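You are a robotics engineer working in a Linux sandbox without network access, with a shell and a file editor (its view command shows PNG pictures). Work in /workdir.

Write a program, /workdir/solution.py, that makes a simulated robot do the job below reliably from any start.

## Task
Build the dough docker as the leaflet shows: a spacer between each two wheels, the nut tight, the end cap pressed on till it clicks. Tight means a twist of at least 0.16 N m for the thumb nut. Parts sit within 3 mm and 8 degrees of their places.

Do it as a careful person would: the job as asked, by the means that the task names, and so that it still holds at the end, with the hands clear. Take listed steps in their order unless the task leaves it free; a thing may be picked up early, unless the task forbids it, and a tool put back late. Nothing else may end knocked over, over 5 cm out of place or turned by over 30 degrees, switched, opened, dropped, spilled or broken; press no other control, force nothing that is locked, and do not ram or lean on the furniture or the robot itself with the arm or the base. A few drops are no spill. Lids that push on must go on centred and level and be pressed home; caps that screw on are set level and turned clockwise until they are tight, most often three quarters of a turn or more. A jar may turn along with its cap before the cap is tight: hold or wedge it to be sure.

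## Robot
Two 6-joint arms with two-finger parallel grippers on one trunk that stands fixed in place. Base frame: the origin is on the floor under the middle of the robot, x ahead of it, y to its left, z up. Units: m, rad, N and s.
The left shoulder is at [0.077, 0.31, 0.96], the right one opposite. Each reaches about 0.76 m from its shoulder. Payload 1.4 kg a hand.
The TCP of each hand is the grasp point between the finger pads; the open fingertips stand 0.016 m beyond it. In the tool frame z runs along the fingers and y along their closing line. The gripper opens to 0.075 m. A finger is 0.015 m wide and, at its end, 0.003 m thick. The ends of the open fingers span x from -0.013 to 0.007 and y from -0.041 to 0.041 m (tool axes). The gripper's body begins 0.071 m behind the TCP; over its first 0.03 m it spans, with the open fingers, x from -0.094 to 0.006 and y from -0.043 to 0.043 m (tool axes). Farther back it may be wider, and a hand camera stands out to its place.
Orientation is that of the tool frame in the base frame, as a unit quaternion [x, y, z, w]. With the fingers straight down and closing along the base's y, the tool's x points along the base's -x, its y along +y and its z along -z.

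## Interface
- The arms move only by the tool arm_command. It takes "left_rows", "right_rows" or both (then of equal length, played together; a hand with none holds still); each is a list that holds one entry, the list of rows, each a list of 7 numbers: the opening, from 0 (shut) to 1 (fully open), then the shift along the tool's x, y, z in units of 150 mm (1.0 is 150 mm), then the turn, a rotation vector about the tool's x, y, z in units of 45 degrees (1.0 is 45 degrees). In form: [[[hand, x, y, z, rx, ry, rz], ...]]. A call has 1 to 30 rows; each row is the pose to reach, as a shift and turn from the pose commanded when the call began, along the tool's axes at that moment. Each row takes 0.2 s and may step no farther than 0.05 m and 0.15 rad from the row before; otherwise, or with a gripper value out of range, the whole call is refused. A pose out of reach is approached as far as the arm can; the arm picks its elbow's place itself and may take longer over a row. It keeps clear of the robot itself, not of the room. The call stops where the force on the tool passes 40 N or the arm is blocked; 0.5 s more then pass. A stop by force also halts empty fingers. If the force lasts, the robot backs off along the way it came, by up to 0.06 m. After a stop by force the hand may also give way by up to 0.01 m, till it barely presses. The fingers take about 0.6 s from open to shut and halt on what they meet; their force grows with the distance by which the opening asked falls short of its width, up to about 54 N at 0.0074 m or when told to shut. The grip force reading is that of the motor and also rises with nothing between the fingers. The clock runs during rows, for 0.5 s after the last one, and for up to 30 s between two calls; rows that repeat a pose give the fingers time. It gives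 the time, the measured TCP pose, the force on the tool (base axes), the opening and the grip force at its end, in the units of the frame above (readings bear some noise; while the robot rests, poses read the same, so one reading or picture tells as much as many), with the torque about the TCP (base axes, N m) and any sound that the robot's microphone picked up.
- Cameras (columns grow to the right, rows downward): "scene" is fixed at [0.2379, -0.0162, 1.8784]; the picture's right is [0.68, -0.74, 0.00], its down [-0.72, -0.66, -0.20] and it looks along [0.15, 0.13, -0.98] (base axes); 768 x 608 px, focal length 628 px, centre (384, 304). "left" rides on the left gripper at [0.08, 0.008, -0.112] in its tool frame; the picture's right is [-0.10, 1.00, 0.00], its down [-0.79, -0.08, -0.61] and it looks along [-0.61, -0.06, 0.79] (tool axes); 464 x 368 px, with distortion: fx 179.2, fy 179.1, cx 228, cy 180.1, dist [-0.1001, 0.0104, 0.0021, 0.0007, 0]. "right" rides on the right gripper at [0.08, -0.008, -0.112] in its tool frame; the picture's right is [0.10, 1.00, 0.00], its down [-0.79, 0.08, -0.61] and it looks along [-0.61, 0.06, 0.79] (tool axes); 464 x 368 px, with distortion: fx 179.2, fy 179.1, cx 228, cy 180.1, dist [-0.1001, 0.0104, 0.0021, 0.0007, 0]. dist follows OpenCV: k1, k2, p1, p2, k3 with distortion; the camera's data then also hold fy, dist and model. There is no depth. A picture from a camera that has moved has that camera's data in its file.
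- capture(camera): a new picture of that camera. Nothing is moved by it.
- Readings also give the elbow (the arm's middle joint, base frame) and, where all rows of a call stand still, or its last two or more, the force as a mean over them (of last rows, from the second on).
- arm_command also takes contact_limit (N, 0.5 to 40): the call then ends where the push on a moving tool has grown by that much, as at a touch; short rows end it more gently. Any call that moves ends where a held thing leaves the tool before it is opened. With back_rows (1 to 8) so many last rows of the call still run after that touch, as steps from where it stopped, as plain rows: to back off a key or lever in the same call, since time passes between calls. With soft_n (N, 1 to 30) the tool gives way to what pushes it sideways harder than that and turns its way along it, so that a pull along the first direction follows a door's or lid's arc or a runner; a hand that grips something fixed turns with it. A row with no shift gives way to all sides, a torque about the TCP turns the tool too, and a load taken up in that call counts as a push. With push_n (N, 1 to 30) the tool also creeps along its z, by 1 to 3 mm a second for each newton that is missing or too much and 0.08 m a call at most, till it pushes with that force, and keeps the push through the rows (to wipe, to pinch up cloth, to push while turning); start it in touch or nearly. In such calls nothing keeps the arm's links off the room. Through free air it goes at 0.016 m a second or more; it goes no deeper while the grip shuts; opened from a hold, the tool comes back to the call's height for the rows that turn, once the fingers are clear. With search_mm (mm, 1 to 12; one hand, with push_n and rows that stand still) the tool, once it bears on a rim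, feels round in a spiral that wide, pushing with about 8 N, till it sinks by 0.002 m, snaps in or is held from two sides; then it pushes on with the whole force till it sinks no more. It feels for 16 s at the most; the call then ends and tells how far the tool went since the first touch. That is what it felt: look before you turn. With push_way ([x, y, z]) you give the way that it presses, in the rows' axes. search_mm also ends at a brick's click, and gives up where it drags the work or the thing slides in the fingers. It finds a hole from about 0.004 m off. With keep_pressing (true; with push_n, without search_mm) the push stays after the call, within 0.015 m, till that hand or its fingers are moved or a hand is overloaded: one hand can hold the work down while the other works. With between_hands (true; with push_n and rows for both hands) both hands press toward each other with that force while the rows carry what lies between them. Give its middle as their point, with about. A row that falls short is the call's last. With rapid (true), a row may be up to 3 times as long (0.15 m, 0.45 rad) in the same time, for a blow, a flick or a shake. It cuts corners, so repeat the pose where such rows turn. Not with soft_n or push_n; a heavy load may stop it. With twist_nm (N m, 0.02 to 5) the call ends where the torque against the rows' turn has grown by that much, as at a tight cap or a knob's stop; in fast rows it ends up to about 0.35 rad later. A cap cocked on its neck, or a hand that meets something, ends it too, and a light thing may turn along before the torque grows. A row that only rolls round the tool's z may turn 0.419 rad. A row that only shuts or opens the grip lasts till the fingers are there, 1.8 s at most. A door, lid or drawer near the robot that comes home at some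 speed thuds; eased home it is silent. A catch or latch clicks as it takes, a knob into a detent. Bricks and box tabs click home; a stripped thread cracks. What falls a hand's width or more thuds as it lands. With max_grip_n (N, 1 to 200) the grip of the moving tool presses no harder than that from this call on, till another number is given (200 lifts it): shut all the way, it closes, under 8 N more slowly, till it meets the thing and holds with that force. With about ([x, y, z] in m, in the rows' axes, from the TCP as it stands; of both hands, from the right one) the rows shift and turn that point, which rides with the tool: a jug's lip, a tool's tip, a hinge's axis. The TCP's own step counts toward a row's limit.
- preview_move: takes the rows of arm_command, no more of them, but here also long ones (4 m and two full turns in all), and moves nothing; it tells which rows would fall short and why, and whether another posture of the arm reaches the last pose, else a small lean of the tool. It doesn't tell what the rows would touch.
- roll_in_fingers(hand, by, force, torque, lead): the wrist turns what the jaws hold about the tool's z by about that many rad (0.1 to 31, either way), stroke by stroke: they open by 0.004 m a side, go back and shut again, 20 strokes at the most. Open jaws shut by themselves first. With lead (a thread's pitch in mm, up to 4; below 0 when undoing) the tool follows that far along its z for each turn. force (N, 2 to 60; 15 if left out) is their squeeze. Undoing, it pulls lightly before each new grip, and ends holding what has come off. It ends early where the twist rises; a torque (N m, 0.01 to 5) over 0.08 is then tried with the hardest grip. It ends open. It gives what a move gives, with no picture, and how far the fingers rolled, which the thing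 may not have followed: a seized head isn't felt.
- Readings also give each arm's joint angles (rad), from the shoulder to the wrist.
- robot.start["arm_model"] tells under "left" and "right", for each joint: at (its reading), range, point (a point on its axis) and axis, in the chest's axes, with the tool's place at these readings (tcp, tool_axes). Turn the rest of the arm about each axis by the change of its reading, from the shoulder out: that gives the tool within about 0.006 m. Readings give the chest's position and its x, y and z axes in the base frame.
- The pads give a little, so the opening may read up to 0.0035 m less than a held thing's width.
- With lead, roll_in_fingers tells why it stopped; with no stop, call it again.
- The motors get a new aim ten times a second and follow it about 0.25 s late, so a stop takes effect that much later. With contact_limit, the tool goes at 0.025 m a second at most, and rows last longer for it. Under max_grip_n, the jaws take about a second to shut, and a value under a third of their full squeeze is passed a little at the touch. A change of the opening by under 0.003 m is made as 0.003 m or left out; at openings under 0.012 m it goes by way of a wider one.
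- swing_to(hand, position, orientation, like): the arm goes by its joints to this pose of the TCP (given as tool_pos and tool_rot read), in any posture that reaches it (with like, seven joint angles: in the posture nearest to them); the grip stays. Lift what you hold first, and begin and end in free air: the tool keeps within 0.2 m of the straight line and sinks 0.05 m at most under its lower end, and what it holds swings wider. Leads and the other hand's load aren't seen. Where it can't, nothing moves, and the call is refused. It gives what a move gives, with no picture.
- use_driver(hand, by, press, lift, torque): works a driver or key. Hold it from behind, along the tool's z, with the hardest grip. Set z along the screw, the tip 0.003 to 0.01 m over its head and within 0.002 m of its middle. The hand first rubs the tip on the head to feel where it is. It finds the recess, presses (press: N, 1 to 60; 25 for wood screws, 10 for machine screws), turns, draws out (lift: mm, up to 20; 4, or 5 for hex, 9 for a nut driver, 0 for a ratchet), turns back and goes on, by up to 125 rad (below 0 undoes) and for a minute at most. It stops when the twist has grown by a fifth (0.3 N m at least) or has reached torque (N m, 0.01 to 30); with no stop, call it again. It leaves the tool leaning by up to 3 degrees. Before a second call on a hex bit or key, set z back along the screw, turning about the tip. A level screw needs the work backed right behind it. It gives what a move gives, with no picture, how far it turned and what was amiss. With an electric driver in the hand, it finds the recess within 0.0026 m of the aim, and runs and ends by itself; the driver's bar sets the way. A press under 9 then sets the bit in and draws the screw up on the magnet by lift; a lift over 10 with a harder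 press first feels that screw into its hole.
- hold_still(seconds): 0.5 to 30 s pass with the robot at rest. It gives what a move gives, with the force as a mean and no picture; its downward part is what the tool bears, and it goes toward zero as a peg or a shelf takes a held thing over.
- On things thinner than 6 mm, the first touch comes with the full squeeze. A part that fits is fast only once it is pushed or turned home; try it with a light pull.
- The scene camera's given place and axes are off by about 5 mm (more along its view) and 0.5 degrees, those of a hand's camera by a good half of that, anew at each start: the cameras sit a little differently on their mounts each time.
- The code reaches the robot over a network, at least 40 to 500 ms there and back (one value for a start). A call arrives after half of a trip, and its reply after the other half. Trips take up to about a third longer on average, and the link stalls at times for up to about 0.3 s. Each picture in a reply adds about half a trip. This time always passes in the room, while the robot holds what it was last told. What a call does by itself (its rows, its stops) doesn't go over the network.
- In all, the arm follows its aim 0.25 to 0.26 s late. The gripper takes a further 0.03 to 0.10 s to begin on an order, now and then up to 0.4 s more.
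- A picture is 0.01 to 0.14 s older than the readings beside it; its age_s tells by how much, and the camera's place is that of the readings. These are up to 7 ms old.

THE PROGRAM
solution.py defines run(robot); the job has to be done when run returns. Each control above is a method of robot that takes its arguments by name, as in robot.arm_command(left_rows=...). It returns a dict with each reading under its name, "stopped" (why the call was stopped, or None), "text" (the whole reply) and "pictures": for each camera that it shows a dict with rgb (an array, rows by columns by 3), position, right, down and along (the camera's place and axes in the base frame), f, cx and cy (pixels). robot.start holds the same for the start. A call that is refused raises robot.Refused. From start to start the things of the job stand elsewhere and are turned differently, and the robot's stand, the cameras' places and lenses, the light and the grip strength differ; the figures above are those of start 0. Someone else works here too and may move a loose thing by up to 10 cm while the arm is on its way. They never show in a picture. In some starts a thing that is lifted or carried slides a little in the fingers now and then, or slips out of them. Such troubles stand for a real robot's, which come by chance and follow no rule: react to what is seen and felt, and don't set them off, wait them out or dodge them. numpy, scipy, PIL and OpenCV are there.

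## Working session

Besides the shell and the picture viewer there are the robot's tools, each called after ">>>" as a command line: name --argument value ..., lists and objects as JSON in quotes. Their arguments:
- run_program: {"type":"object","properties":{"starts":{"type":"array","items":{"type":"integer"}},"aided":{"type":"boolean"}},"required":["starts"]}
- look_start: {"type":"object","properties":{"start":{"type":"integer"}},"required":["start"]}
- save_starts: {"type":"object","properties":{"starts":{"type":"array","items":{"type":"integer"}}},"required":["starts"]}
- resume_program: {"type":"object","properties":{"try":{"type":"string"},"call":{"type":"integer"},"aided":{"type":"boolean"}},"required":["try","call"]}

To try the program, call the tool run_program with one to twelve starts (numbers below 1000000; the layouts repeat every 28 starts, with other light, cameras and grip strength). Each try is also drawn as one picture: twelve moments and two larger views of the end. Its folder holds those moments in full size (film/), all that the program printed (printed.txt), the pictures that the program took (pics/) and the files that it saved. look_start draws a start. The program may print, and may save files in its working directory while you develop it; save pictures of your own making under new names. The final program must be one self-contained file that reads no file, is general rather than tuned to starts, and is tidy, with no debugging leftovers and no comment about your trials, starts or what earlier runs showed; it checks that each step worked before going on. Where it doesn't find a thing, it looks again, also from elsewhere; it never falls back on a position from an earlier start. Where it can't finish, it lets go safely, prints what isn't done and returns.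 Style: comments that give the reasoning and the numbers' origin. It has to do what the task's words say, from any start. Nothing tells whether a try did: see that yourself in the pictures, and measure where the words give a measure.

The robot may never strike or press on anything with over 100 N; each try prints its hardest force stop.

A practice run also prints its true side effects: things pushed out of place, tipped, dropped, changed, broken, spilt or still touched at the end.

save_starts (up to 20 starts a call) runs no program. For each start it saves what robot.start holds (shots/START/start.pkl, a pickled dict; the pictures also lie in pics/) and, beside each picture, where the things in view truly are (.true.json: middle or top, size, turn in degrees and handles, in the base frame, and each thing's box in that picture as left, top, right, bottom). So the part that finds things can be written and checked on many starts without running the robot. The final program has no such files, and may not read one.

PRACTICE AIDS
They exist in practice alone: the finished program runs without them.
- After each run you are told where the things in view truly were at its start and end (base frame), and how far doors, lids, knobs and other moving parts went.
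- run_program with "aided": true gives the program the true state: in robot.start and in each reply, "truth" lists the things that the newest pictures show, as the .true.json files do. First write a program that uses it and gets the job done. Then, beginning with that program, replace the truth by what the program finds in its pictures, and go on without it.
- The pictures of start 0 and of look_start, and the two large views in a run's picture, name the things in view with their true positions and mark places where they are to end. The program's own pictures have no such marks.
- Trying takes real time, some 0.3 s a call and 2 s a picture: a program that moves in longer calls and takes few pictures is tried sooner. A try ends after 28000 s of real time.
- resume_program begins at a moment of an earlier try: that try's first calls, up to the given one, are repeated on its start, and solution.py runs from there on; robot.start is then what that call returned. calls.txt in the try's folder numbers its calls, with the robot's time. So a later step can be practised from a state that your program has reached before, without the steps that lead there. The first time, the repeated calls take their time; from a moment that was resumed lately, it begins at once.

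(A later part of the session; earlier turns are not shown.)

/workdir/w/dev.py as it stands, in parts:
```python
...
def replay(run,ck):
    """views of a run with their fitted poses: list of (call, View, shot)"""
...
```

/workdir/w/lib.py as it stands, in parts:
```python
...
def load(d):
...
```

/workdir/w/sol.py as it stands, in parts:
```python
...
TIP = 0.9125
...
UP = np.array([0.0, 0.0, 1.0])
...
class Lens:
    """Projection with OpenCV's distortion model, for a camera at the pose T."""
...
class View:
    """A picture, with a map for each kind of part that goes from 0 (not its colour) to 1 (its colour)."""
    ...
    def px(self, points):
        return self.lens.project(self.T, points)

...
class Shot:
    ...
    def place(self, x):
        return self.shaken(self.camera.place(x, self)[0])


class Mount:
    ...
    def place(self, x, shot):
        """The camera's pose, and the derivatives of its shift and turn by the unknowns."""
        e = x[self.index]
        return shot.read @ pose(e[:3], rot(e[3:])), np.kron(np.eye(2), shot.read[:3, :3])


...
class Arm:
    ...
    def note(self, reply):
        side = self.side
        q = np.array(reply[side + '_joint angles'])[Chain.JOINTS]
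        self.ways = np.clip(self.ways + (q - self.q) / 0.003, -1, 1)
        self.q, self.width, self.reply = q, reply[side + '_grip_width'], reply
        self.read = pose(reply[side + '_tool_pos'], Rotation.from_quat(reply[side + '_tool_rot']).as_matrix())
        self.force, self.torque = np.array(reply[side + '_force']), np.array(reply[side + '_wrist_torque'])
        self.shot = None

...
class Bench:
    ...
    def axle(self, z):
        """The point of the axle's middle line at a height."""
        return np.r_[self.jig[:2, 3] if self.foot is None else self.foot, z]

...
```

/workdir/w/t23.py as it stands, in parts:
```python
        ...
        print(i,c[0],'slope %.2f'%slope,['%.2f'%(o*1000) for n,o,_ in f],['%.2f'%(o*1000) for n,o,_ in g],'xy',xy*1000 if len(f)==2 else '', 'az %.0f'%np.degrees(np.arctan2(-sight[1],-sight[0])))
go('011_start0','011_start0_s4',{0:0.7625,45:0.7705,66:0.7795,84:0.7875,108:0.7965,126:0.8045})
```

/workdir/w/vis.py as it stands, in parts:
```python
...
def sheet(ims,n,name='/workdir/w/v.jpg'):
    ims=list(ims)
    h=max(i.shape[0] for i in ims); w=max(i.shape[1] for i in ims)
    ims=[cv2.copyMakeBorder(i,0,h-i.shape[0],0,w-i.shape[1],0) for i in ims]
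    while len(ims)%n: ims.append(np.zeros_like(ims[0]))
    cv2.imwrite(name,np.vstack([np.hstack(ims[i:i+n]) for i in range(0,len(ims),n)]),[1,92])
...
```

>>> run_program --starts '[0,1]'

```text
start 0: the program ran to its end; ended at 713 s after 422 calls; force stops 0; side effects: none; picture: runs/013_start0/film.png
truly, at the start (base frame, m): brass bush middle [0.339, -0.032, 0.744], turned -137.0 degrees; pin wheel middle [0.634, 0.134, 0.744], turned -91.0 degrees; blue spacer middle [0.531, -0.176, 0.744], turned -79.0 degrees; pin wheel middle [0.55, 0.184, 0.744], turned -46.0 degrees; blue spacer middle [0.462, -0.049, 0.744], turned 0.0 degrees; pin wheel middle [0.55, 0.094, 0.744], turned -24.0 degrees; blue spacer middle [0.51, -0.095, 0.744], turned -166.0 degrees; pin wheel middle [0.507, 0.28, 0.744], turned -24.0 degrees; blue spacer middle [0.414, -0.036, 0.744], turned 158.0 degrees; pin wheel middle [0.465, 0.119, 0.744], turned 20.0 degrees; blue spacer middle [0.419, -0.237, 0.744], turned 42.0 degrees; pin wheel middle [0.388, 0.205, 0.744], turned 67.0 degrees; blue spacer middle [0.469, -0.217, 0.744], turned 69.0 degrees; pin wheel middle [0.358, 0.078, 0.744], turned 65.0 degrees; brass bush middle [0.477, 0.021, 0.744], turned -34.0 degrees; thumb nut middle [0.7, -0.095, 0.746], turned 125.0 degrees
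truly, at the end (base frame, m): pin wheel middle [0.525, -0.001, 0.875], turned -104.0 degrees; blue spacer middle [0.525, -0.001, 0.833], turned -39.0 degrees; pin wheel middle [0.525, -0.001, 0.825], turned -66.0 degrees; blue spacer middle [0.526, -0.001, 0.816], turned 5.0 degrees; pin wheel middle [0.526, -0.001, 0.842], turned -27.0 degrees; blue spacer middle [0.525, -0.001, 0.85], turned -162.0 degrees; pin wheel middle [0.526, -0.001, 0.858], turned -66.0 degrees; blue spacer middle [0.526, -0.001, 0.8], turned 144.0 degrees; pin wheel middle [0.526, -0.001, 0.808], turned -6.0 degrees; blue spacer middle [0.525, -0.001, 0.867], turned 67.0 degrees; pin wheel middle [0.526, -0.001, 0.791], turned 45.0 degrees; blue spacer middle [0.525, -0.001, 0.783], turned 99.0 degrees; pin wheel middle [0.525, -0.001, 0.774], turned 81.0 degrees; brass bush middle [0.525, -0.001, 0.884], turned 0.0 degrees; thumb nut middle [0.7, -0.095, 0.746], turned 125.0 degrees; red end cap middle [0.629, -0.138, 0.747], turned -134.0 degrees
.94 -0.87  7.4 ]
   rod -0.11 of 1.10
held px [ 1.86 -0.67] score 0.98
hover [0.58 0.1  0.32] off [ 0.58 -0.    0.32] axle [529.96   4.05]
peck [0. 1.] [ 2.88 -2.68  6.61]
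   rod -0.12 of 1.10
held px [ 1.3  -0.66] score 0.95
hover [-0.95 -0.24 -1.13] off [-0.95 -0.36 -1.13] axle [530.02   4.15]
peck [ 0. -1.] [5.96 0.09 6.94]
   rod -0.01 of 1.10
held px [ 1.13 -0.57] score 0.96
hover [ 0.34 -0.63 -3.3 ] off [ 0.34 -0.64 -3.3 ] axle [530.03   4.16]
peck [-2.6  0. ] [ 1.11 -0.65  3.36]
step [ 2.65 -0.59  8.17]
eased [ 2.57 -0.22  7.83]
[]
   rod 0.18 of 1.10
   rod 0.36 of 2.31
CK s12 call 388
--- wheel left [0.64 0.14 0.74] [-19.17  35.   -32.2 ] t 651.9
over [-0.3  -1.84  0.03]
down [-0.34 -0.06 -2.85]
grasp off [1.71 0.8  0.31] width 31.2
held px [-0.72  0.73] score 0.96
held [ 6.22 -0.6  14.32]
   rod -0.13 of 0.50
   rod 0.29 of 1.10
held px [0.13 0.25] score 0.69
hover [-0.93  0.01 -2.75] off [-1.09 -0.06 -2.75] axle [530.38   3.82]
peck [0. 0.] [3.31 0.54 8.25]
   rod -0.04 of 1.09
   rod 0.49 of 1.35
held px [0.26 0.17] score 0.62
hover [ 0.3  -0.24  2.63] off [-0.06 -0.26  2.63] axle [530.7    3.65]
peck [-1.3  0. ] [ 1.18 -0.26  3.25]
step [ 2.24 -1.69  8.56]
eased [2.47 0.04 9.16]
[]
   rod -1.38 of 1.10
CK s13 call 406
--- bush right [0.48 0.03 0.74] [ 1.7  50.   32.88] t 574.8
over [ 0.61 -1.44  1.17]
down [0.59 1.48 0.3 ]
grasp off [1.43 0.73 0.17] width 17.9
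held px [-0.72  0.08] score 0.95
held [ 3.75 -0.53 12.72]
   rod -1.00 of 1.17
held px [-0.02 -0.06] score 0.85
hover [-0.36 -1.05  3.57] off [-0.02 -1.97  3.57] axle [530.62   5.28]
   rod 0.45 of 0.46
held px [-0.02 -0.05] score 0.85
hover [0.51 0.29 0.76] off [0.44 0.55 0.76] axle [530.82   5.1 ]
peck [0. 0.] [-0.51  0.16  1.63]
step [1.54 0.68 3.93]
[]
   rod 3.48 of 1.09
CK s14 call 422
left off [-0.42 -0.11  0.32 -1.56 -0.52  1.04] sag [ 0.    0.05  0.03  0.18  0.55 -0.  ] dir [-0.02 -0.01  0.01  0.01  0.02  0.01] bt [-0.13  4.16 -2.69] br [ 0.05 -1.06  0.1 ] mt [-2.47 -1.6   2.42] mr [-0.2  -0.01 -0.2 ]
right off [ 0.38 -0.27  0.08 -1.3   0.02  0.89] sag [ 0.    0.07  0.02  0.14  0.35 -0.  ] dir [-0.02 -0.01  0.01  0.01 -0.02 -0.01] bt [-0.76  1.75 -3.32] br [-0.17 -1.07  0.09] mt [ 1.91 -1.36  3.56] mr [0.14 0.11 0.06]
parts {'bush': 0, 'wheel': 0, 'spacer': 0, 'nut': 1, 'cap': 1} unknowns 135
jig [524.38   5.01] 0.2534307244574567 [array([-20.48, -28.05, 752.01]), array([-19.87,  27.86, 751.4 ]), array([152.41, -29.22, 750.99]), array([152.93,  29.4 , 751.  ])]
cpu 33.292928996

start 1: the program ran to its end; ended at 830 s after 491 calls; force stops 0; side effects: none; picture: runs/013_start1/film.png
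truly, at the start (base frame, m): brass bush middle [0.294, -0.098, 0.744], turned -59.0 degrees; pin wheel middle [0.543, 0.031, 0.744], turned -73.0 degrees; blue spacer middle [0.44, -0.269, 0.744], turned -42.0 degrees; pin wheel middle [0.5, 0.141, 0.744], turned -54.0 degrees; blue spacer middle [0.342, -0.111, 0.744], turned -53.0 degrees; pin wheel middle [0.442, 0.001, 0.744], turned -1.0 degrees; blue spacer middle [0.401, -0.159, 0.744], turned -37.0 degrees; pin wheel middle [0.389, 0.159, 0.744], turned 6.0 degrees; blue spacer middle [0.293, -0.142, 0.744], turned -16.0 degrees; pin wheel middle [0.365, 0.019, 0.744], turned 20.0 degrees; blue spacer middle [0.364, -0.22, 0.744], turned -2.0 degrees; pin wheel middle [0.294, 0.16, 0.744], turned 13.0 degrees; blue spacer middle [0.268, -0.218, 0.744], turned 35.0 degrees; pin wheel middle [0.267, -0.019, 0.744], turned 58.0 degrees; brass bush middle [0.325, -0.323, 0.744], turned 149.0 degrees; thumb nut middle [0.469, -0.184, 0.746], turned -34.0 degrees
truly, at the end (base frame, m): pin wheel middle [0.425, -0.101, 0.858], turned -82.0 degrees; pin wheel middle [0.426, -0.101, 0.825], turned -80.0 degrees; pin wheel middle [0.425, -0.101, 0.842], turned -10.0 degrees; blue spacer middle [0.425, -0.101, 0.867], turned -77.0 degrees; pin wheel middle [0.426, -0.101, 0.791], turned -10.0 degrees; pin wheel middle [0.426, -0.101, 0.808], turned 40.0 degrees; pin wheel middle [0.425, -0.101, 0.875], turned -8.0 degrees; pin wheel middle [0.425, -0.101, 0.774], turned 36.0 degrees; brass bush middle [0.425, -0.101, 0.884], turned -176.0 degrees; thumb nut middle [0.469, -0.184, 0.746], turned -34.0 degrees; red end cap middle [0.579, -0.177, 0.747], turned -24.0 degrees; docker frame middle [0.502, -0.101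, 0.832], turned -90.0 degrees; pink box right back ear middle [0.266, 0.517, 0.741], turned to 0.0 degrees (shut 90.0, open 0.0); pink box right lid wing middle [0.276, 0.411, 0.741], turned to 0.0 degrees (shut 90.0, open 0.0); pink box back wall middle [0.368, 0.516, 0.741], turned to -0.0 degrees (shut 90.0, open 0.0); pink box lid middle [0.368, 0.414, 0.741], turned to 0.0 degrees (shut 90.0, open 0.0)
truly, parts that move: pink box right back ear turns from 90 (shut) to 0 (open) degrees: 0 at the start, 0 to 0 on the way, 0 at the end; pink box right lid wing turns from 90 (shut) to 0 (open) degrees: 0 at the start, 0 to 0 on the way, 0 at the end; pink box back wall turns from 90 (shut) to 0 (open) degrees: -0 at the start, -0 to -0 on the way, -0 at the end; pink box lid turns from 90 (shut) to 0 (open) degrees: 0 at the start, 0 to 0 on the way, 0 at the end
   27.98] t 759.9
over [ 0.69 -0.49 -5.09]
down [-1.33 -0.37  0.36]
grasp off [-0.93 -1.12 -0.71] width 16.8
held px [ 0.49 -0.25] score 0.96
held [ 0.56  0.36 13.12]
   rod -1.30 of 0.46
held px [ 0.08 -0.04] score 0.82
hover [-1.3  -0.36  0.21] off [-1.3  -1.11  0.21] axle [ 433.76 -100.55]
   rod -0.39 of 0.43
held px [-0.02 -0.08] score 0.83
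hover [-0.21  0.49 -1.02] off [-0.23  0.3  -1.02] axle [ 433.69 -100.36]
peck [0. 0.] [5.33 0.8  8.31]
   rod 1.56 of 1.08
held px [ 0.01 -0.06] score 0.83
hover [ 0.92  0.12 -0.56] off [ 0.87  1.56 -0.56] axle [ 434.41 -101.61]
   rod -1.89 of 0.46
held px [0.05 0.01] score 0.81
hover [0.02 0.7  0.57] off [0.02 0.7  0.57] axle [ 434.41 -101.61]
peck [-1.3  0. ] [5.11 0.69 8.4 ]
   rod -0.11 of 1.50
held px [0.05 0.03] score 0.79
hover [-0.11  0.4   0.78] off [-0.1   0.3   0.78] axle [ 434.36 -101.52]
peck [1.3 0. ] [4.3  1.13 8.15]
   rod -1.99 of 1.10
held px [ 0.09 -0.05] score 0.83
hover [-0.44 -1.24 -1.5 ] off [-0.35 -3.07 -1.5 ] axle [433.41 -99.94]
   rod 0.12 of 0.46
held px [0.07 0.04] score 0.78
hover [ 1.22 -0.03  1.57] off [1.23 0.04 1.57] axle [ 433.43 -100.01]
peck [0. 1.] [4.6  1.28 7.86]
   rod -0.12 of 1.09
held px [ 0.04 -0.06] score 0.83
hover [-1.53 -0.19 -0.84] off [-1.52 -0.29 -0.84] axle [433.37 -99.92]
peck [ 0. -1.] [3.83 0.29 7.91]
   rod 0.05 of 1.10
held px [ 0.01 -0.03] score 0.81
hover [0.89 0.84 0.16] off [0.89 0.89 0.16] axle [433.39 -99.96]
   rod 1.80 of 0.46
held px [-0.01 -0.05] score 0.82
hover [-0.35  0.37 -1.13] off [-0.53  1.41 -1.13] axle [ 434.03 -100.8 ]
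   rod 0.74 of 0.43
held px [ 0.06 -0.04] score 0.82
hover [-0.32 -0.22  0.6 ] off [-0.64  0.15  0.6 ] axle [ 434.48 -100.97]
peck [-2.6  0. ] [ 0.12 -0.11  1.22]
step [0.98 0.5  5.07]
eased [0.54 0.82 5.06]
[]
   rod 0.44 of 1.08
CK s14 call 491
left off [-0.13 -0.3   0.31 -3.84 -0.05  3.21] sag [ 0.    0.07 -0.01  0.27  0.5   0.  ] dir [-0.03 -0.01  0.    0.01 -0.01 -0.03] bt [-8.97  1.48 -1.62] br [ 0.2  -1.25  0.03] mt [-1.06  0.48  1.81] mr [-0.1   0.11  0.07]
right off [ 0.4  -0.35  0.08 -0.96  1.54 -2.58] sag [ 0.    0.05 -0.    0.17  0.28 -0.  ] dir [-0.03 -0.    0.01  0.01 -0.   -0.  ] bt [ 3.07  2.34 -2.94] br [-0.02 -0.67  0.1 ] mt [ 2.81  0.89 -1.09] mr [-0.17 -0.04  0.1 ]
parts {'bush': 1, 'wheel': 0, 'spacer': 0, 'nut': 1, 'cap': 1} unknowns 132
jig [ 427.5  -101.69] -0.19419229552310513 [array([-20.71, -28.2 , 752.28]), array([-20.63,  28.14, 751.88]), None, array([153.33,  28.57, 751.  ])]
cpu 41.267961826
```

```bash
cd /workdir/w; cat > cond.py <<'E'
import sys,re
for run in sys.argv[1:]:
    out=''
    for l in open(f'/workdir/runs/{run}/printed.txt'):
        n=re.findall(r'-?\d+\.?\d*(?:e-?\d+)?',l)
        if l.startswith('---'): w=l.split(); out+='\n%s %s p%.0f'%(w[1],w[2][0],float(n[4]))
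        elif l.startswith('grasp off'): out+=' g(%.1f %.1f %.1f)'%tuple(map(float,n[:3]))
        elif l.startswith('held ['): out+=' h(%.1f %.1f %.1f)'%tuple(map(float,n[:3]))
        elif l.startswith('hover'): out+=' .'; off=n[3:5]
        elif l.startswith('peck'): out+='[%g,%g|%.1f]'%(float(n[0]),float(n[1]),float(n[4]))
        elif l.startswith(('step','eased','low')): out+=' %s%.0f'%(l[0],float(n[2]))
        elif l.startswith(('lost','bad','travel','held unseen','!')) or (l.startswith('[') and len(l)>3): out+=' <'+l.strip()[:90]+'>'
        elif l.startswith('CK'): out+=' #'+l.split()[-1]
    print(run,out)
E
python cond.py 013_start0 013_start1; grep -E "^over|^down" ../runs/013_start0/printed.txt | paste - - | head -20
```

```text
013_start0  #30
bush r p35 g(0.8 0.1 0.1) h(2.8 0.1 12.8) .[0,0|-0.1] s9 e9 <['heard: thud']> #44
wheel l p35 g(1.9 0.2 -0.2) h(6.7 -0.6 13.4) . .[0,0|9.3] .[-1.3,0|9.4] .[1.3,0|9.3] .[0,1|9.1] .[0,-1|8.8] . .[-2.6,0|8.6] .[2.6,0|8.3]
wheel l p35 g(-0.5 0.4 -0.5) h(6.6 -0.9 13.6) .[0,0|8.7] . .[-1.3,0|-1.4] s9 e9 #108
spacer r p35 g(-0.5 -0.8 -0.5) h(1.3 0.6 13.1) . .[0,0|4.6] .[-1.3,0|4.5] .[1.3,0|4.9] .[0,1|-0.2] s4 l4 #137
wheel l p35 g(3.5 -0.8 0.0) h(6.6 -0.4 13.6) .[0,0|8.4] .[-1.3,0|1.4] s9 e9 #156
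spacer r p35 g(-0.7 0.1 -0.4) h(1.3 0.5 13.3) . .[0,0|6.4] . .[-1.3,0|-2.2] s4 l16 #179
wheel l p35 g(0.8 0.5 0.2) h(6.1 -0.7 14.3) .[0,0|1.7] s8 e9 #194
spacer r p35 g(0.3 0.2 -0.8) h(1.6 0.6 12.3) . .[0,0|6.1] .[-1.3,0|5.9] . .[1.3,0|6.5] .[0,1|6.6] .[0,-1|6.0] . .[-2.6,0|4.4] s6 e5 #235
wheel l p35 g(2.1 0.2 0.2) h(6.6 -0.6 13.9) . . .[0,0|7.7] .[-1.3,0|0.5] s9 e9 #258
spacer r p35 g(0.2 -0.4 -1.4) h(1.5 0.1 11.9) .[0,0|6.8] . . .[-1.3,0|2.1] s6 e7 #281
wheel l p35 g(1.7 -0.6 0.3) h(6.3 -0.5 14.3) .[0,0|7.7] . .[-1.3,0|-0.6] s9 e8 #302
spacer r p35 g(0.7 -0.2 -0.4) h(1.8 0.0 12.2) .[0,0|7.1] . .[-1.3,0|5.8] .[1.3,0|5.6] .[0,1|5.8] .[0,-1|6.0] .[-2.6,0|0.7] s6 e6 #339
wheel l p35 g(2.8 0.4 0.5) h(6.5 -0.4 14.1) .[0,0|1.7] s8 e8 #354
spacer l p40 g(-0.3 1.2 -0.6) h(1.7 -0.9 12.9) .[0,0|7.2] .[-1.3,0|4.7] .[1.3,0|7.4] .[0,1|6.6] .[0,-1|6.9] .[-2.6,0|3.4] s8 e8 #388
wheel l p35 g(1.7 0.8 0.3) h(6.2 -0.6 14.3) .[0,0|8.2] .[-1.3,0|3.2] s9 e9 #406
bush r p50 g(1.4 0.7 0.2) h(3.8 -0.5 12.7) . .[0,0|1.6] s4 #422
013_start1  #30
bush r p35 g(-0.2 0.1 1.1) h(2.5 1.0 14.3) . .[0,0|1.3] s9 e9 <['heard: thud']> #46
wheel r p35 g(0.4 0.5 0.2) h(6.3 0.8 14.3) <held unseen 0.07048346405476986> .[0,0|8.3] <held unseen 0.11749999951529028> .[-1.3,0|0.4] s1 l0 #64
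spacer r p35 g(0.4 -0.6 0.3) h(2.8 1.2 13.1) .[0,0|8.0] . .[-1.3,0|7.5] .[1.3,0|7.7] .[0,1|7.6] . . .[0,-1|7.8] .[-2.6,0|-0.1] s1 l2 #104
wheel l p35 g(6.5 0.4 0.8) h(7.1 0.2 13.9) <held unseen 0.5195387633723291> . <held unseen 0.5167814372799947> . <held unseen 0.517953660348365> .[0,0|9.3] <held unseen 0.522763694380212> . <held unseen 0.520978937215311> .[-1.3,0|9.6] <held unseen 0.5251684572872845> .[1.3,0|9.2] <held unseen 0.5147829846262542> . <held unseen 0.516084597539206> .[0,1|9.3] <held unseen 0.5066129605424041> .[0,-1|9.1] <held unseen 0.5133914265086033> .[-2.6,0|0.1] s10 e10 #147
spacer r p35 g(0.6 0.1 0.1) h(2.7 0.9 12.9) .[0,0|7.8] .[-1.3,0|-0.8] s9 e9 #166
wheel l p35 g(2.9 0.2 0.6) h(6.8 -0.3 14.2) .[0,0|9.0] . .[-1.3,0|8.9] . .[1.3,0|9.0] .[0,1|9.0] .[0,-1|9.0] .[-2.6,0|1.0] s1 l2 #207
spacer r p30 <travel stopped out of reach t: 364.1>
spacer r p35 g(-0.4 -0.9 0.3) h(1.7 0.6 13.5) . .[0,0|7.6] .[-1.3,0|0.8] s9 e9 #231
wheel l p35 g(2.9 0.9 1.8) h(6.6 -0.1 15.6) .[0,0|7.9] . . .[-1.3,0|8.1] .[1.3,0|8.0] .[0,1|1.4] s9 e10 #262
spacer l p35 g(-0.3 -0.1 -0.1) h(1.9 -0.3 13.4) . . .[0,0|8.9] .[-1.3,0|8.5] .[1.3,0|8.2] . .[0,1|8.4] .[0,-1|8.6] . .[-2.6,0|-1.4] s9 e9 #304
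wheel l p35 g(2.7 0.6 1.3) h(6.9 -0.1 15.0) <held unseen 0.5192387014883318> .[0,0|8.4] <held unseen 0.5250112360811471> . <held unseen 0.5190336758778922> .[-1.3,0|8.7] <held unseen 0.5163248196780748> .[1.3,0|8.4] <held unseen 0.518625628229008> .[0,1|8.6] <held unseen 0.5198421707055536> .[0,-1|8.2] <held unseen 0.5248987657707754> . <held unseen 0.5306641459088257> . <held unseen 0.5110875588410831> .[-2.6,0|3.1] s9 e9 #346
spacer l p35 g(3.9 0.6 2.8) h(6.9 -0.0 13.0) .[0,0|8.8] . . .[-1.3,0|8.4] .[1.3,0|8.2] . .[0,1|8.6] .[0,-1|8.8] .[-2.6,0|1.4] s9 e9 #386
wheel l p35 g(3.3 1.0 1.7) h(7.0 -0.1 15.4) <held unseen 0.5110457294254437> . <held unseen 0.517416699842916> . <held unseen 0.5212214513548947> .[0,0|8.2] <held unseen 0.5072868754728204> .[-1.3,0|4.1] s9 e10 #408
spacer r p40 g(0.5 -0.8 -0.3) h(1.6 0.4 12.8) . .[0,0|-0.7] s9 e9 #425
wheel r p35 g(2.6 -0.9 0.7) h(6.1 1.1 14.6) <held unseen 0.010289037957640896> . <held unseen 0.025099883857369807> .[0,0|8.5] <held unseen 0.11812739385374958> . <held unseen 0.08299599143558287> .[-1.3,0|-1.1] s-0 l-1 #447
bush r p30 g(-0.9 -1.1 -0.7) h(0.6 0.4 13.1) . .[0,0|8.3] . .[-1.3,0|8.4] .[1.3,0|8.2] . .[0,1|7.9] .[0,-1|7.9] . . .[-2.6,0|1.2] s5 e5 #491
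over [ 1.62 -1.3   4.49]	down [-0.66  0.86  0.21]
over [-0.3   1.49  4.9 ]	down [ 0.14  0.88 -1.31]
over [ 1.62 -0.57  0.33]	down [ 0.15  0.31 -1.57]
over [ 1.11 -0.65  0.13]	down [-2.17 -0.3  -0.56]
over [-1.53  0.66 -0.6 ]	down [-1.96 -0.69 -2.51]
over [-0.58 -2.01  0.02]	down [-2.31  1.19 -0.78]
over [2.07 0.05 0.93]	down [-0.24  0.39 -0.36]
over [-0.34 -1.69  0.72]	down [-2.76  0.82 -0.77]
over [-1.76  0.97 -0.57]	down [-1.57  0.7  -1.15]
over [ 0.93 -1.36  1.01]	down [-1.43  0.14 -0.75]
over [-0.39 -0.36  0.42]	down [1.62 0.65 1.06]
over [-1.22 -1.49 -0.59]	down [-1.99  0.62 -0.76]
over [ 1.08 -0.04  0.98]	down [-1.26 -1.14 -2.17]
over [ 0.97 -0.46  1.6 ]	down [0.13 1.   0.63]
over [-0.3  -1.84  0.03]	down [-0.34 -0.06 -2.85]
over [ 0.61 -1.44  1.17]	down [0.59 1.48 0.3 ]
```

View /workdir/runs/013_start1/film.png

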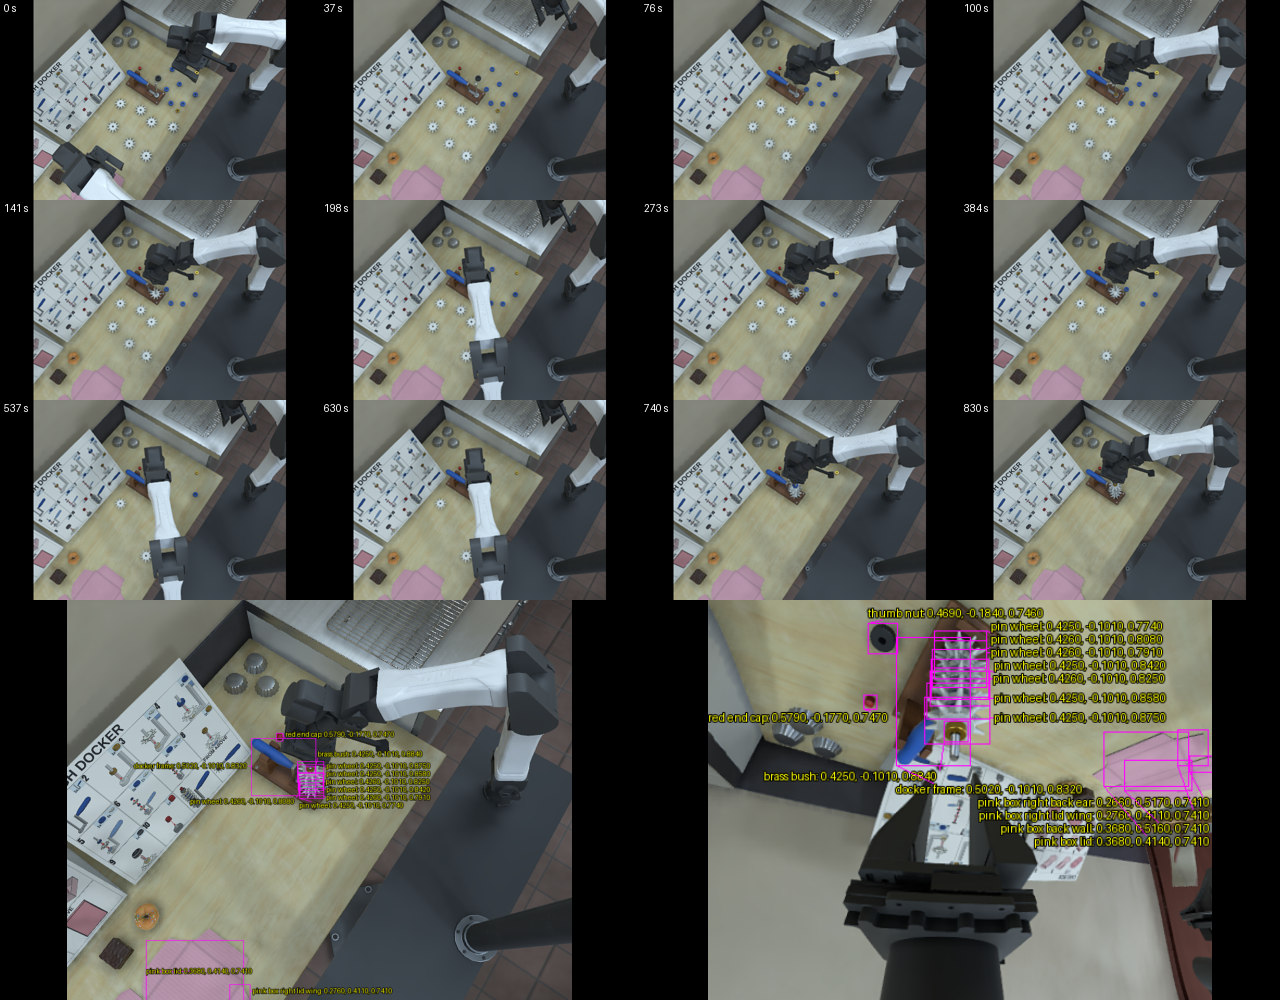

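```bash
cd /workdir/w; cat > t25.py <<'E'
from dev import *
ims=[]
for run,lo in (('013_start0',386),('013_start1',423)):
    j,V=replay(run,run+'_s14'); b=j.bench; A=b.axle(0)
    for i,c,p,s in V:
        v=View(p,s.place(b.fit.x))
        if i<lo or np.linalg.norm(v.T[:3,3]-A-UP*TIP)>0.2 or v.T[2,3]<0.9: continue
        ac=np.cross(A-v.T[:3,3],UP); ac/=np.linalg.norm(ac)
        S=np.arange(-0.016,0.016,0.0002); Z=np.arange(0.925,0.865,-0.0002)
        P=A+S[None,:,None]*ac+Z[:,None,None]*UP
        im=cv2.remap(v.rgb[...,::-1].copy(),v.px(P).astype('f4'),None,cv2.INTER_CUBIC)
        im[::6,61]=im[::6,99]=(0,0,255)
        cv2.putText(im,'%d%s'%(i,c[0]),(3,14),0,0.5,(0,255,255),1); ims.append(im)
print(len(ims)); sheet(ims,10)
E
python t25.py
```

```text
25
```

View /workdir/w/v.jpg

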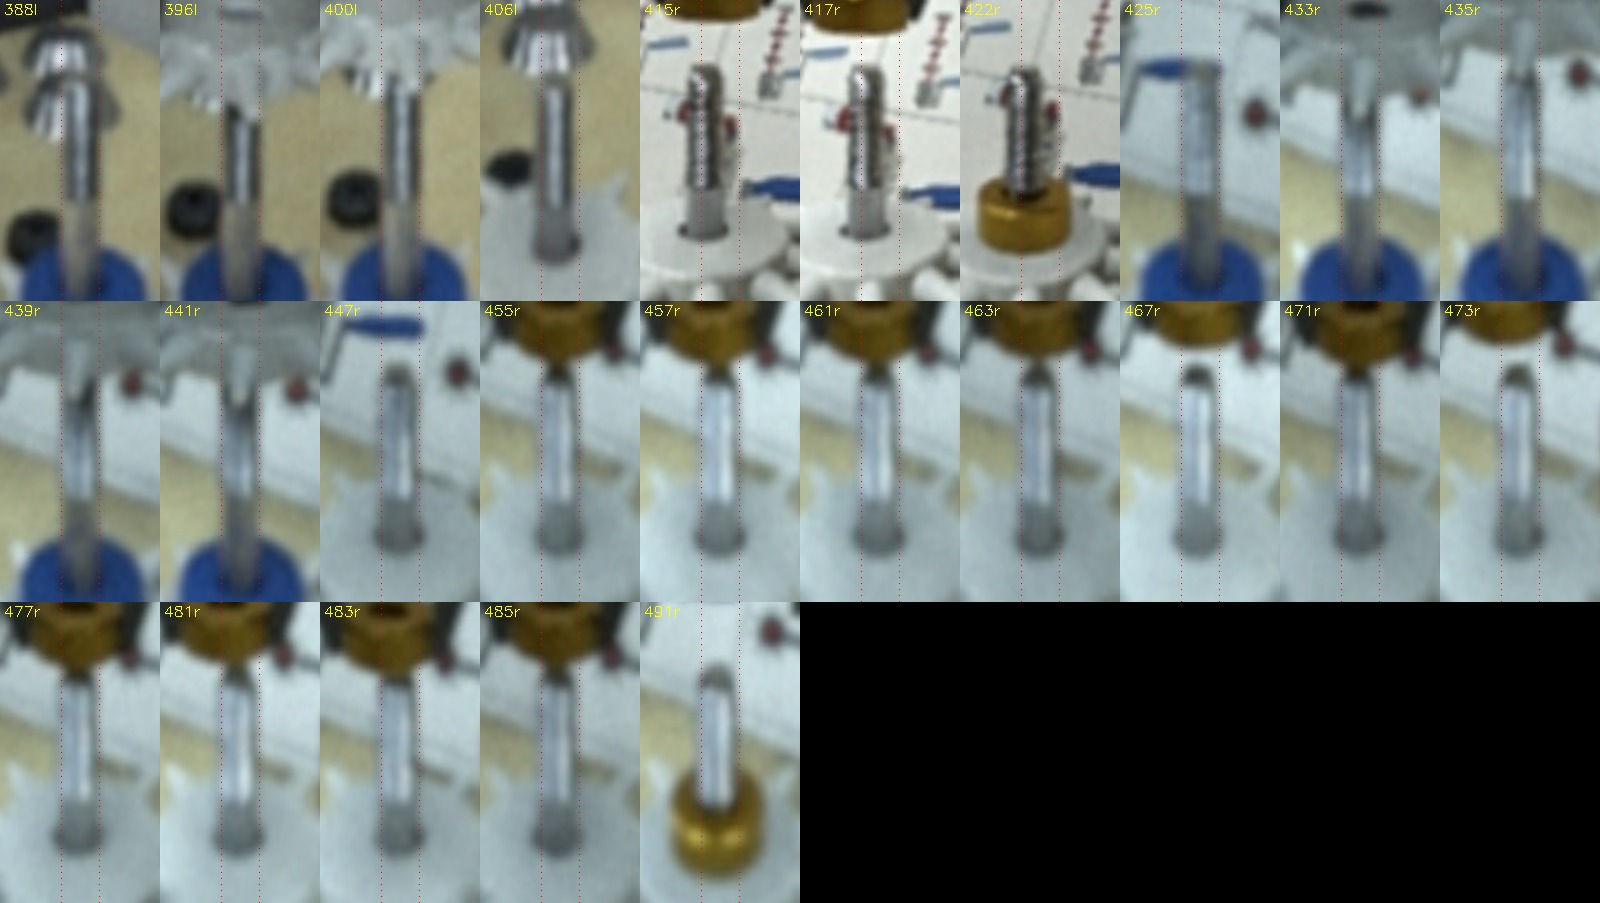

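```bash
cd /workdir/w; cat > t26.py <<'E'
from dev import *
D=[]
for run,ck in (('011_start0','011_start0_s4'),('013_start0','013_start0_s14'),('013_start1','013_start1_s14')):
    j,V=replay(run,ck); b=j.bench
    cks=[(int(l.split()[-1]),l.split()[1]) for l in open(f'../runs/{run}/printed.txt') if l.startswith('CK')]
    st={t:pickle.load(open(f'ck/{run}_{t}.pkl','rb'))[0].bench for n,t in cks}
    L=load('/workdir/runs/'+run)
    for i,c,p,s in V:
        v=View.__new__(View); v.rgb=p['rgb']; v.lens=Lens(p); v.T=s.place(b.fit.x)
        prev=[t for n,t in cks if n<=i]; bb=st[prev[-1] if prev else 'survey']; A=bb.axle(0)
        if np.linalg.norm(v.T[:3,3]-A-UP*TIP)>0.2 or v.T[2,3]<0.9: continue
        ac=np.cross(A-v.T[:3,3],UP); ac/=np.linalg.norm(ac)
        S=np.arange(-0.014,0.014,0.0001); Z=np.arange(0.77,0.925,0.0002)
        P=A+S[None,:,None]*ac+Z[:,None,None]*UP
        im=cv2.remap(v.rgb.astype('f4'),v.px(P).astype('f4'),None,cv2.INTER_CUBIC)
        w=L[i][2][c+'_grip_width']; held=i not in [n for n,t in cks] and w<0.06
        D.append(dict(run=run,i=i,c=c,im=im.astype('f2'),top=0.762+0.0084*len(bb.stacked),hi=(0.904 if w>0.028 else 0.908) if held else 0.909,A=A,ac=ac,cam=v.T[:3,3]))
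pickle.dump(D,open('strips.pkl','wb')); print(len(D))
E
python t26.py; cat > t27.py <<'E'
from dev import *
D=pickle.load(open('strips.pkl','rb')); S=np.arange(-0.014,0.014,0.0001)*1000; Z=np.arange(0.77,0.925,0.0002)
for d in D:
    d['g']=np.gradient(cv2.GaussianBlur(d['im'].astype('f4'),(0,0),2,sigmaY=12),axis=1); d['G']=np.linalg.norm(d['g'],axis=2)
def peak(sc,reach=3.5,c=0,rel=None):
    sc=np.where(abs(S-c)<reach,sc,-9); b=sc.argmax(); w=np.maximum(sc-sc[b]+0.12,0)*(abs(S-S[b])<1.2); return w@S/w.sum()
def meas(d,lo,mode,c=0,half=38,out=22,k=1.0):
    m=(Z>lo)&(Z<d['hi'])
    if mode=='mean': f=np.log1p(2.5*d['G'][m]).mean(0)
    elif mode=='med': f=np.log1p(2.5*np.median(d['G'][m],0))
    elif mode=='sq': f=np.log1p(2.5*np.quantile(d['G'][m],0.3,axis=0))
    elif mode=='sgn': f=np.log1p(2.5*np.linalg.norm(np.median(d['g'][m],0),axis=1))
    r=lambda n:np.roll(f,n)
    return peak(np.sqrt(r(half)*r(-half))-k*(r(half+out)+r(-half-out))/2,c=c)
low=[d for d in D if d['top']<0.85]; ref=np.array([meas(d,d['top']+0.006,'mean',k=0.0) for d in low])
print(len(low))
for mode in ('mean','med','sq','sgn'):
  for half in (35,37):
    for k,out in ((0,20),(0.5,20),(1,20),(0.5,26),(1,26)):
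        e=np.array([meas(d,0.890,mode,r,half,out,k) for d,r in zip(low,ref)])-ref
        f=np.array([meas(d,d['top']+0.006,mode,r,half,out,k) for d,r in zip(low,ref)])-ref
        print(mode,half,k,out,'thread rms %.2f >0.8: %d  >1.5: %d | full rms %.2f max %.1f'%(np.sqrt((e**2).mean()),(abs(e)>.8).sum(),(abs(e)>1.5).sum(),np.sqrt((f**2).mean()),abs(f).max()))
E
python t27.py
```

```text
Traceback (most recent call last):
  File "/workdir/w/t26.py", line 10, in <module>
    prev=[t for n,t in cks if n<=i]; bb=st[prev[-1] if prev else 'survey']; A=bb.axle(0)
                                                                              ~~~~~~~^^^
  File "/workdir/w/sol.py", line 776, in axle
    return np.r_[self.jig[:2, 3] if self.foot is None else self.foot, z]
                                    ^^^^^^^^^
AttributeError: 'Bench' object has no attribute 'foot'. Did you mean: 'robot'?
Traceback (most recent call last):
  File "/workdir/w/t27.py", line 2, in <module>
    D=pickle.load(open('strips.pkl','rb')); S=np.arange(-0.014,0.014,0.0001)*1000; Z=np.arange(0.77,0.925,0.0002)
                  ~~~~^^^^^^^^^^^^^^^^^^^
FileNotFoundError: [Errno 2] No such file or directory: 'strips.pkl'
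```

```bash
cd /workdir/w; sed -i "s/('011_start0','011_start0_s4'),//" t26.py; python t26.py; python t27.py
```

```text
Traceback (most recent call last):
  File "/workdir/w/t26.py", line 16, in <module>
    w=L[i][2][c+'_grip_width']; held=i not in [n for n,t in cks] and w<0.06
      ~~~~~~~^^^^^^^^^^^^^^^^^
KeyError: 'left_grip_width'
Traceback (most recent call last):
  File "/workdir/w/t27.py", line 2, in <module>
    D=pickle.load(open('strips.pkl','rb')); S=np.arange(-0.014,0.014,0.0001)*1000; Z=np.arange(0.77,0.925,0.0002)
                  ~~~~^^^^^^^^^^^^^^^^^^^
FileNotFoundError: [Errno 2] No such file or directory: 'strips.pkl'
```

```bash
cd /workdir/w; sed -i "s/w=L\[i\]\[2\]\[c+'_grip_width'\]/w=L[i-1][2][c+'_grip_width']/" t26.py; python t26.py; python t27.py
```

```text
196
154
mean 35 0 20 thread rms 0.49 >0.8: 20  >1.5: 2 | full rms 0.27 max 1.4
mean 35 0.5 20 thread rms 0.46 >0.8: 14  >1.5: 2 | full rms 0.24 max 1.4
mean 35 1 20 thread rms 0.74 >0.8: 23  >1.5: 11 | full rms 0.24 max 1.4
mean 35 0.5 26 thread rms 0.40 >0.8: 9  >1.5: 2 | full rms 0.30 max 1.4
mean 35 1 26 thread rms 0.48 >0.8: 13  >1.5: 2 | full rms 0.33 max 1.5
mean 37 0 20 thread rms 0.32 >0.8: 5  >1.5: 1 | full rms 0.17 max 1.3
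mean 37 0.5 20 thread rms 0.35 >0.8: 6  >1.5: 1 | full rms 0.18 max 1.4
mean 37 1 20 thread rms 0.45 >0.8: 8  >1.5: 2 | full rms 0.21 max 1.4
mean 37 0.5 26 thread rms 0.31 >0.8: 4  >1.5: 1 | full rms 0.19 max 1.4
mean 37 1 26 thread rms 0.34 >0.8: 4  >1.5: 1 | full rms 0.23 max 1.4
med 35 0 20 thread rms 0.55 >0.8: 27  >1.5: 2 | full rms 0.28 max 1.2
med 35 0.5 20 thread rms 0.56 >0.8: 24  >1.5: 4 | full rms 0.25 max 1.3
med 35 1 20 thread rms 0.70 >0.8: 26  >1.5: 8 | full rms 0.25 max 1.3
med 35 0.5 26 thread rms 0.43 >0.8: 9  >1.5: 2 | full rms 0.31 max 1.4
med 35 1 26 thread rms 0.70 >0.8: 19  >1.5: 6 | full rms 0.35 max 1.5
med 37 0 20 thread rms 0.36 >0.8: 8  >1.5: 1 | full rms 0.20 max 1.1
med 37 0.5 20 thread rms 0.41 >0.8: 7  >1.5: 2 | full rms 0.21 max 1.3
med 37 1 20 thread rms 0.48 >0.8: 7  >1.5: 3 | full rms 0.22 max 1.3
med 37 0.5 26 thread rms 0.36 >0.8: 4  >1.5: 2 | full rms 0.21 max 1.3
med 37 1 26 thread rms 0.59 >0.8: 7  >1.5: 4 | full rms 0.24 max 1.3
sq 35 0 20 thread rms 0.52 >0.8: 23  >1.5: 1 | full rms 0.34 max 1.6
sq 35 0.5 20 thread rms 0.46 >0.8: 18  >1.5: 1 | full rms 0.31 max 1.7
sq 35 1 20 thread rms 0.49 >0.8: 18  >1.5: 3 | full rms 0.31 max 1.7
sq 35 0.5 26 thread rms 0.38 >0.8: 10  >1.5: 1 | full rms 0.35 max 1.6
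sq 35 1 26 thread rms 0.40 >0.8: 12  >1.5: 1 | full rms 0.37 max 1.6
sq 37 0 20 thread rms 0.38 >0.8: 9  >1.5: 0 | full rms 0.29 max 1.6
sq 37 0.5 20 thread rms 0.27 >0.8: 3  >1.5: 0 | full rms 0.28 max 1.7
sq 37 1 20 thread rms 0.44 >0.8: 4  >1.5: 2 | full rms 0.27 max 1.7
sq 37 0.5 26 thread rms 0.28 >0.8: 3  >1.5: 0 | full rms 0.30 max 1.6
sq 37 1 26 thread rms 0.33 >0.8: 6  >1.5: 1 | full rms 0.31 max 1.6
sgn 35 0 20 thread rms 0.60 >0.8: 31  >1.5: 3 | full rms 0.34 max 1.2
sgn 35 0.5 20 thread rms 0.59 >0.8: 28  >1.5: 4 | full rms 0.35 max 2.0
sgn 35 1 20 thread rms 0.81 >0.8: 33  >1.5: 14 | full rms 0.43 max 2.7
sgn 35 0.5 26 thread rms 0.50 >0.8: 14  >1.5: 3 | full rms 0.34 max 0.9
sgn 35 1 26 thread rms 0.66 >0.8: 24  >1.5: 6 | full rms 0.39 max 1.2
sgn 37 0 20 thread rms 0.47 >0.8: 12  >1.5: 4 | full rms 0.27 max 2.2
sgn 37 0.5 20 thread rms 0.47 >0.8: 13  >1.5: 3 | full rms 0.28 max 2.1
sgn 37 1 20 thread rms 0.47 >0.8: 13  >1.5: 2 | full rms 0.30 max 1.9
sgn 37 0.5 26 thread rms 0.37 >0.8: 5  >1.5: 2 | full rms 0.27 max 2.1
sgn 37 1 26 thread rms 0.39 >0.8: 5  >1.5: 3 | full rms 0.30 max 2.0
```

```bash
cd /workdir/w; python - <<'E'
s=open('t27.py').read(); s=s[:s.index("for mode in")]
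s+='''
hi=[d for d in D if d['top']>=0.868]
P=[('mean',38,0,20),('mean',39,0.5,26),('mean',40,0.7,26),('sq',38,0.5,22),('sq',39,0.6,24),('sq',40,0.8,24),('sq',41,0.8,24)]
for mode,half,k,out in P:
    e=np.array([meas(d,0.890,mode,r,half,out,k) for d,r in zip(low,ref)])-ref
    print(mode,half,k,out,'thread rms %.2f >0.8: %d  >1.5: %d'%(np.sqrt((e**2).mean()),(abs(e)>.8).sum(),(abs(e)>1.5).sum()))
for d in hi:
    base=(d['A']-[0.53,0.004,0] if d['run'][-1]=='0' else d['A']-[0.434,-0.101,0])@d['ac']*1000
    print(d['run'][-1],d['i'],d['c'][0],' '.join('%5.1f'%(base+meas(d,d['top']+0.006,m,-base,h,o,k)) for m,h,k,o in P))
'''
exec(s)
E
```

```text
154
mean 38 0 20 thread rms 0.25 >0.8: 3  >1.5: 0
mean 39 0.5 26 thread rms 0.31 >0.8: 3  >1.5: 1
mean 40 0.7 26 thread rms 0.33 >0.8: 3  >1.5: 1
sq 38 0.5 22 thread rms 0.27 >0.8: 3  >1.5: 0
sq 39 0.6 24 thread rms 0.27 >0.8: 2  >1.5: 0
sq 40 0.8 24 thread rms 0.27 >0.8: 2  >1.5: 0
sq 41 0.8 24 thread rms 0.26 >0.8: 2  >1.5: 0
0 388 l  -0.0  -0.2  -0.2  -0.1  -0.1  -0.2  -0.2
0 396 l  -0.1   0.0   0.1  -0.0   0.0   0.0   0.1
0 400 l  -0.2  -0.3  -0.3  -0.1  -0.2  -0.2  -0.2
0 406 l  -1.5  -1.6  -1.6  -1.3  -1.5  -1.7  -1.6
0 415 r  -0.8  -0.8  -0.7  -1.1  -0.8  -0.6  -0.5
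0 417 r  -0.3  -0.6  -0.6  -0.4  -0.4   0.5   0.8
0 422 r  -1.1  -1.1   2.9   3.1   3.4   3.5   3.1
1 425 r   0.6   0.6   0.5   0.7   0.6   0.7   0.7
1 433 r   0.6   0.6   0.6   0.2   0.4   0.5   0.5
1 435 r   0.9   0.8   0.7   1.0   0.9   0.9   0.8
1 439 r   0.7   0.6   0.6   0.6   0.5   0.4   0.3
1 441 r   0.4   0.3   0.2   0.4   0.4   0.3   0.2
1 447 r   0.3   0.2   0.2   0.4   0.2   0.1   0.1
1 455 r  -1.0   0.6   0.5  -1.1  -0.9   0.5   0.5
1 457 r  -0.9   0.8   0.8   1.0   0.8   0.8   0.9
1 461 r   0.8   0.5   0.4   0.9   0.7   0.4   0.4
1 463 r  -1.1   0.4   0.2  -1.1   0.6   0.3   0.3
1 467 r   0.6   0.4   0.3   0.5   0.4   0.3   0.3
1 471 r  -1.3   0.3   0.2  -1.4   0.3   0.2   0.2
1 473 r  -1.0   0.6   0.6  -1.1   0.6   0.5   0.5
1 477 r  -1.2   0.3   0.2   0.3   0.3   0.3   0.3
1 481 r  -1.1   0.3  -0.0   0.6   0.7   0.5   0.1
1 483 r   0.6   0.4   0.3  -1.3   0.4   0.4   0.3
1 485 r  -1.3   0.2  -0.0   0.4   0.2  -0.1  -0.1
1 491 r   0.5   0.2   0.1   0.5   0.4   0.3   0.1
```

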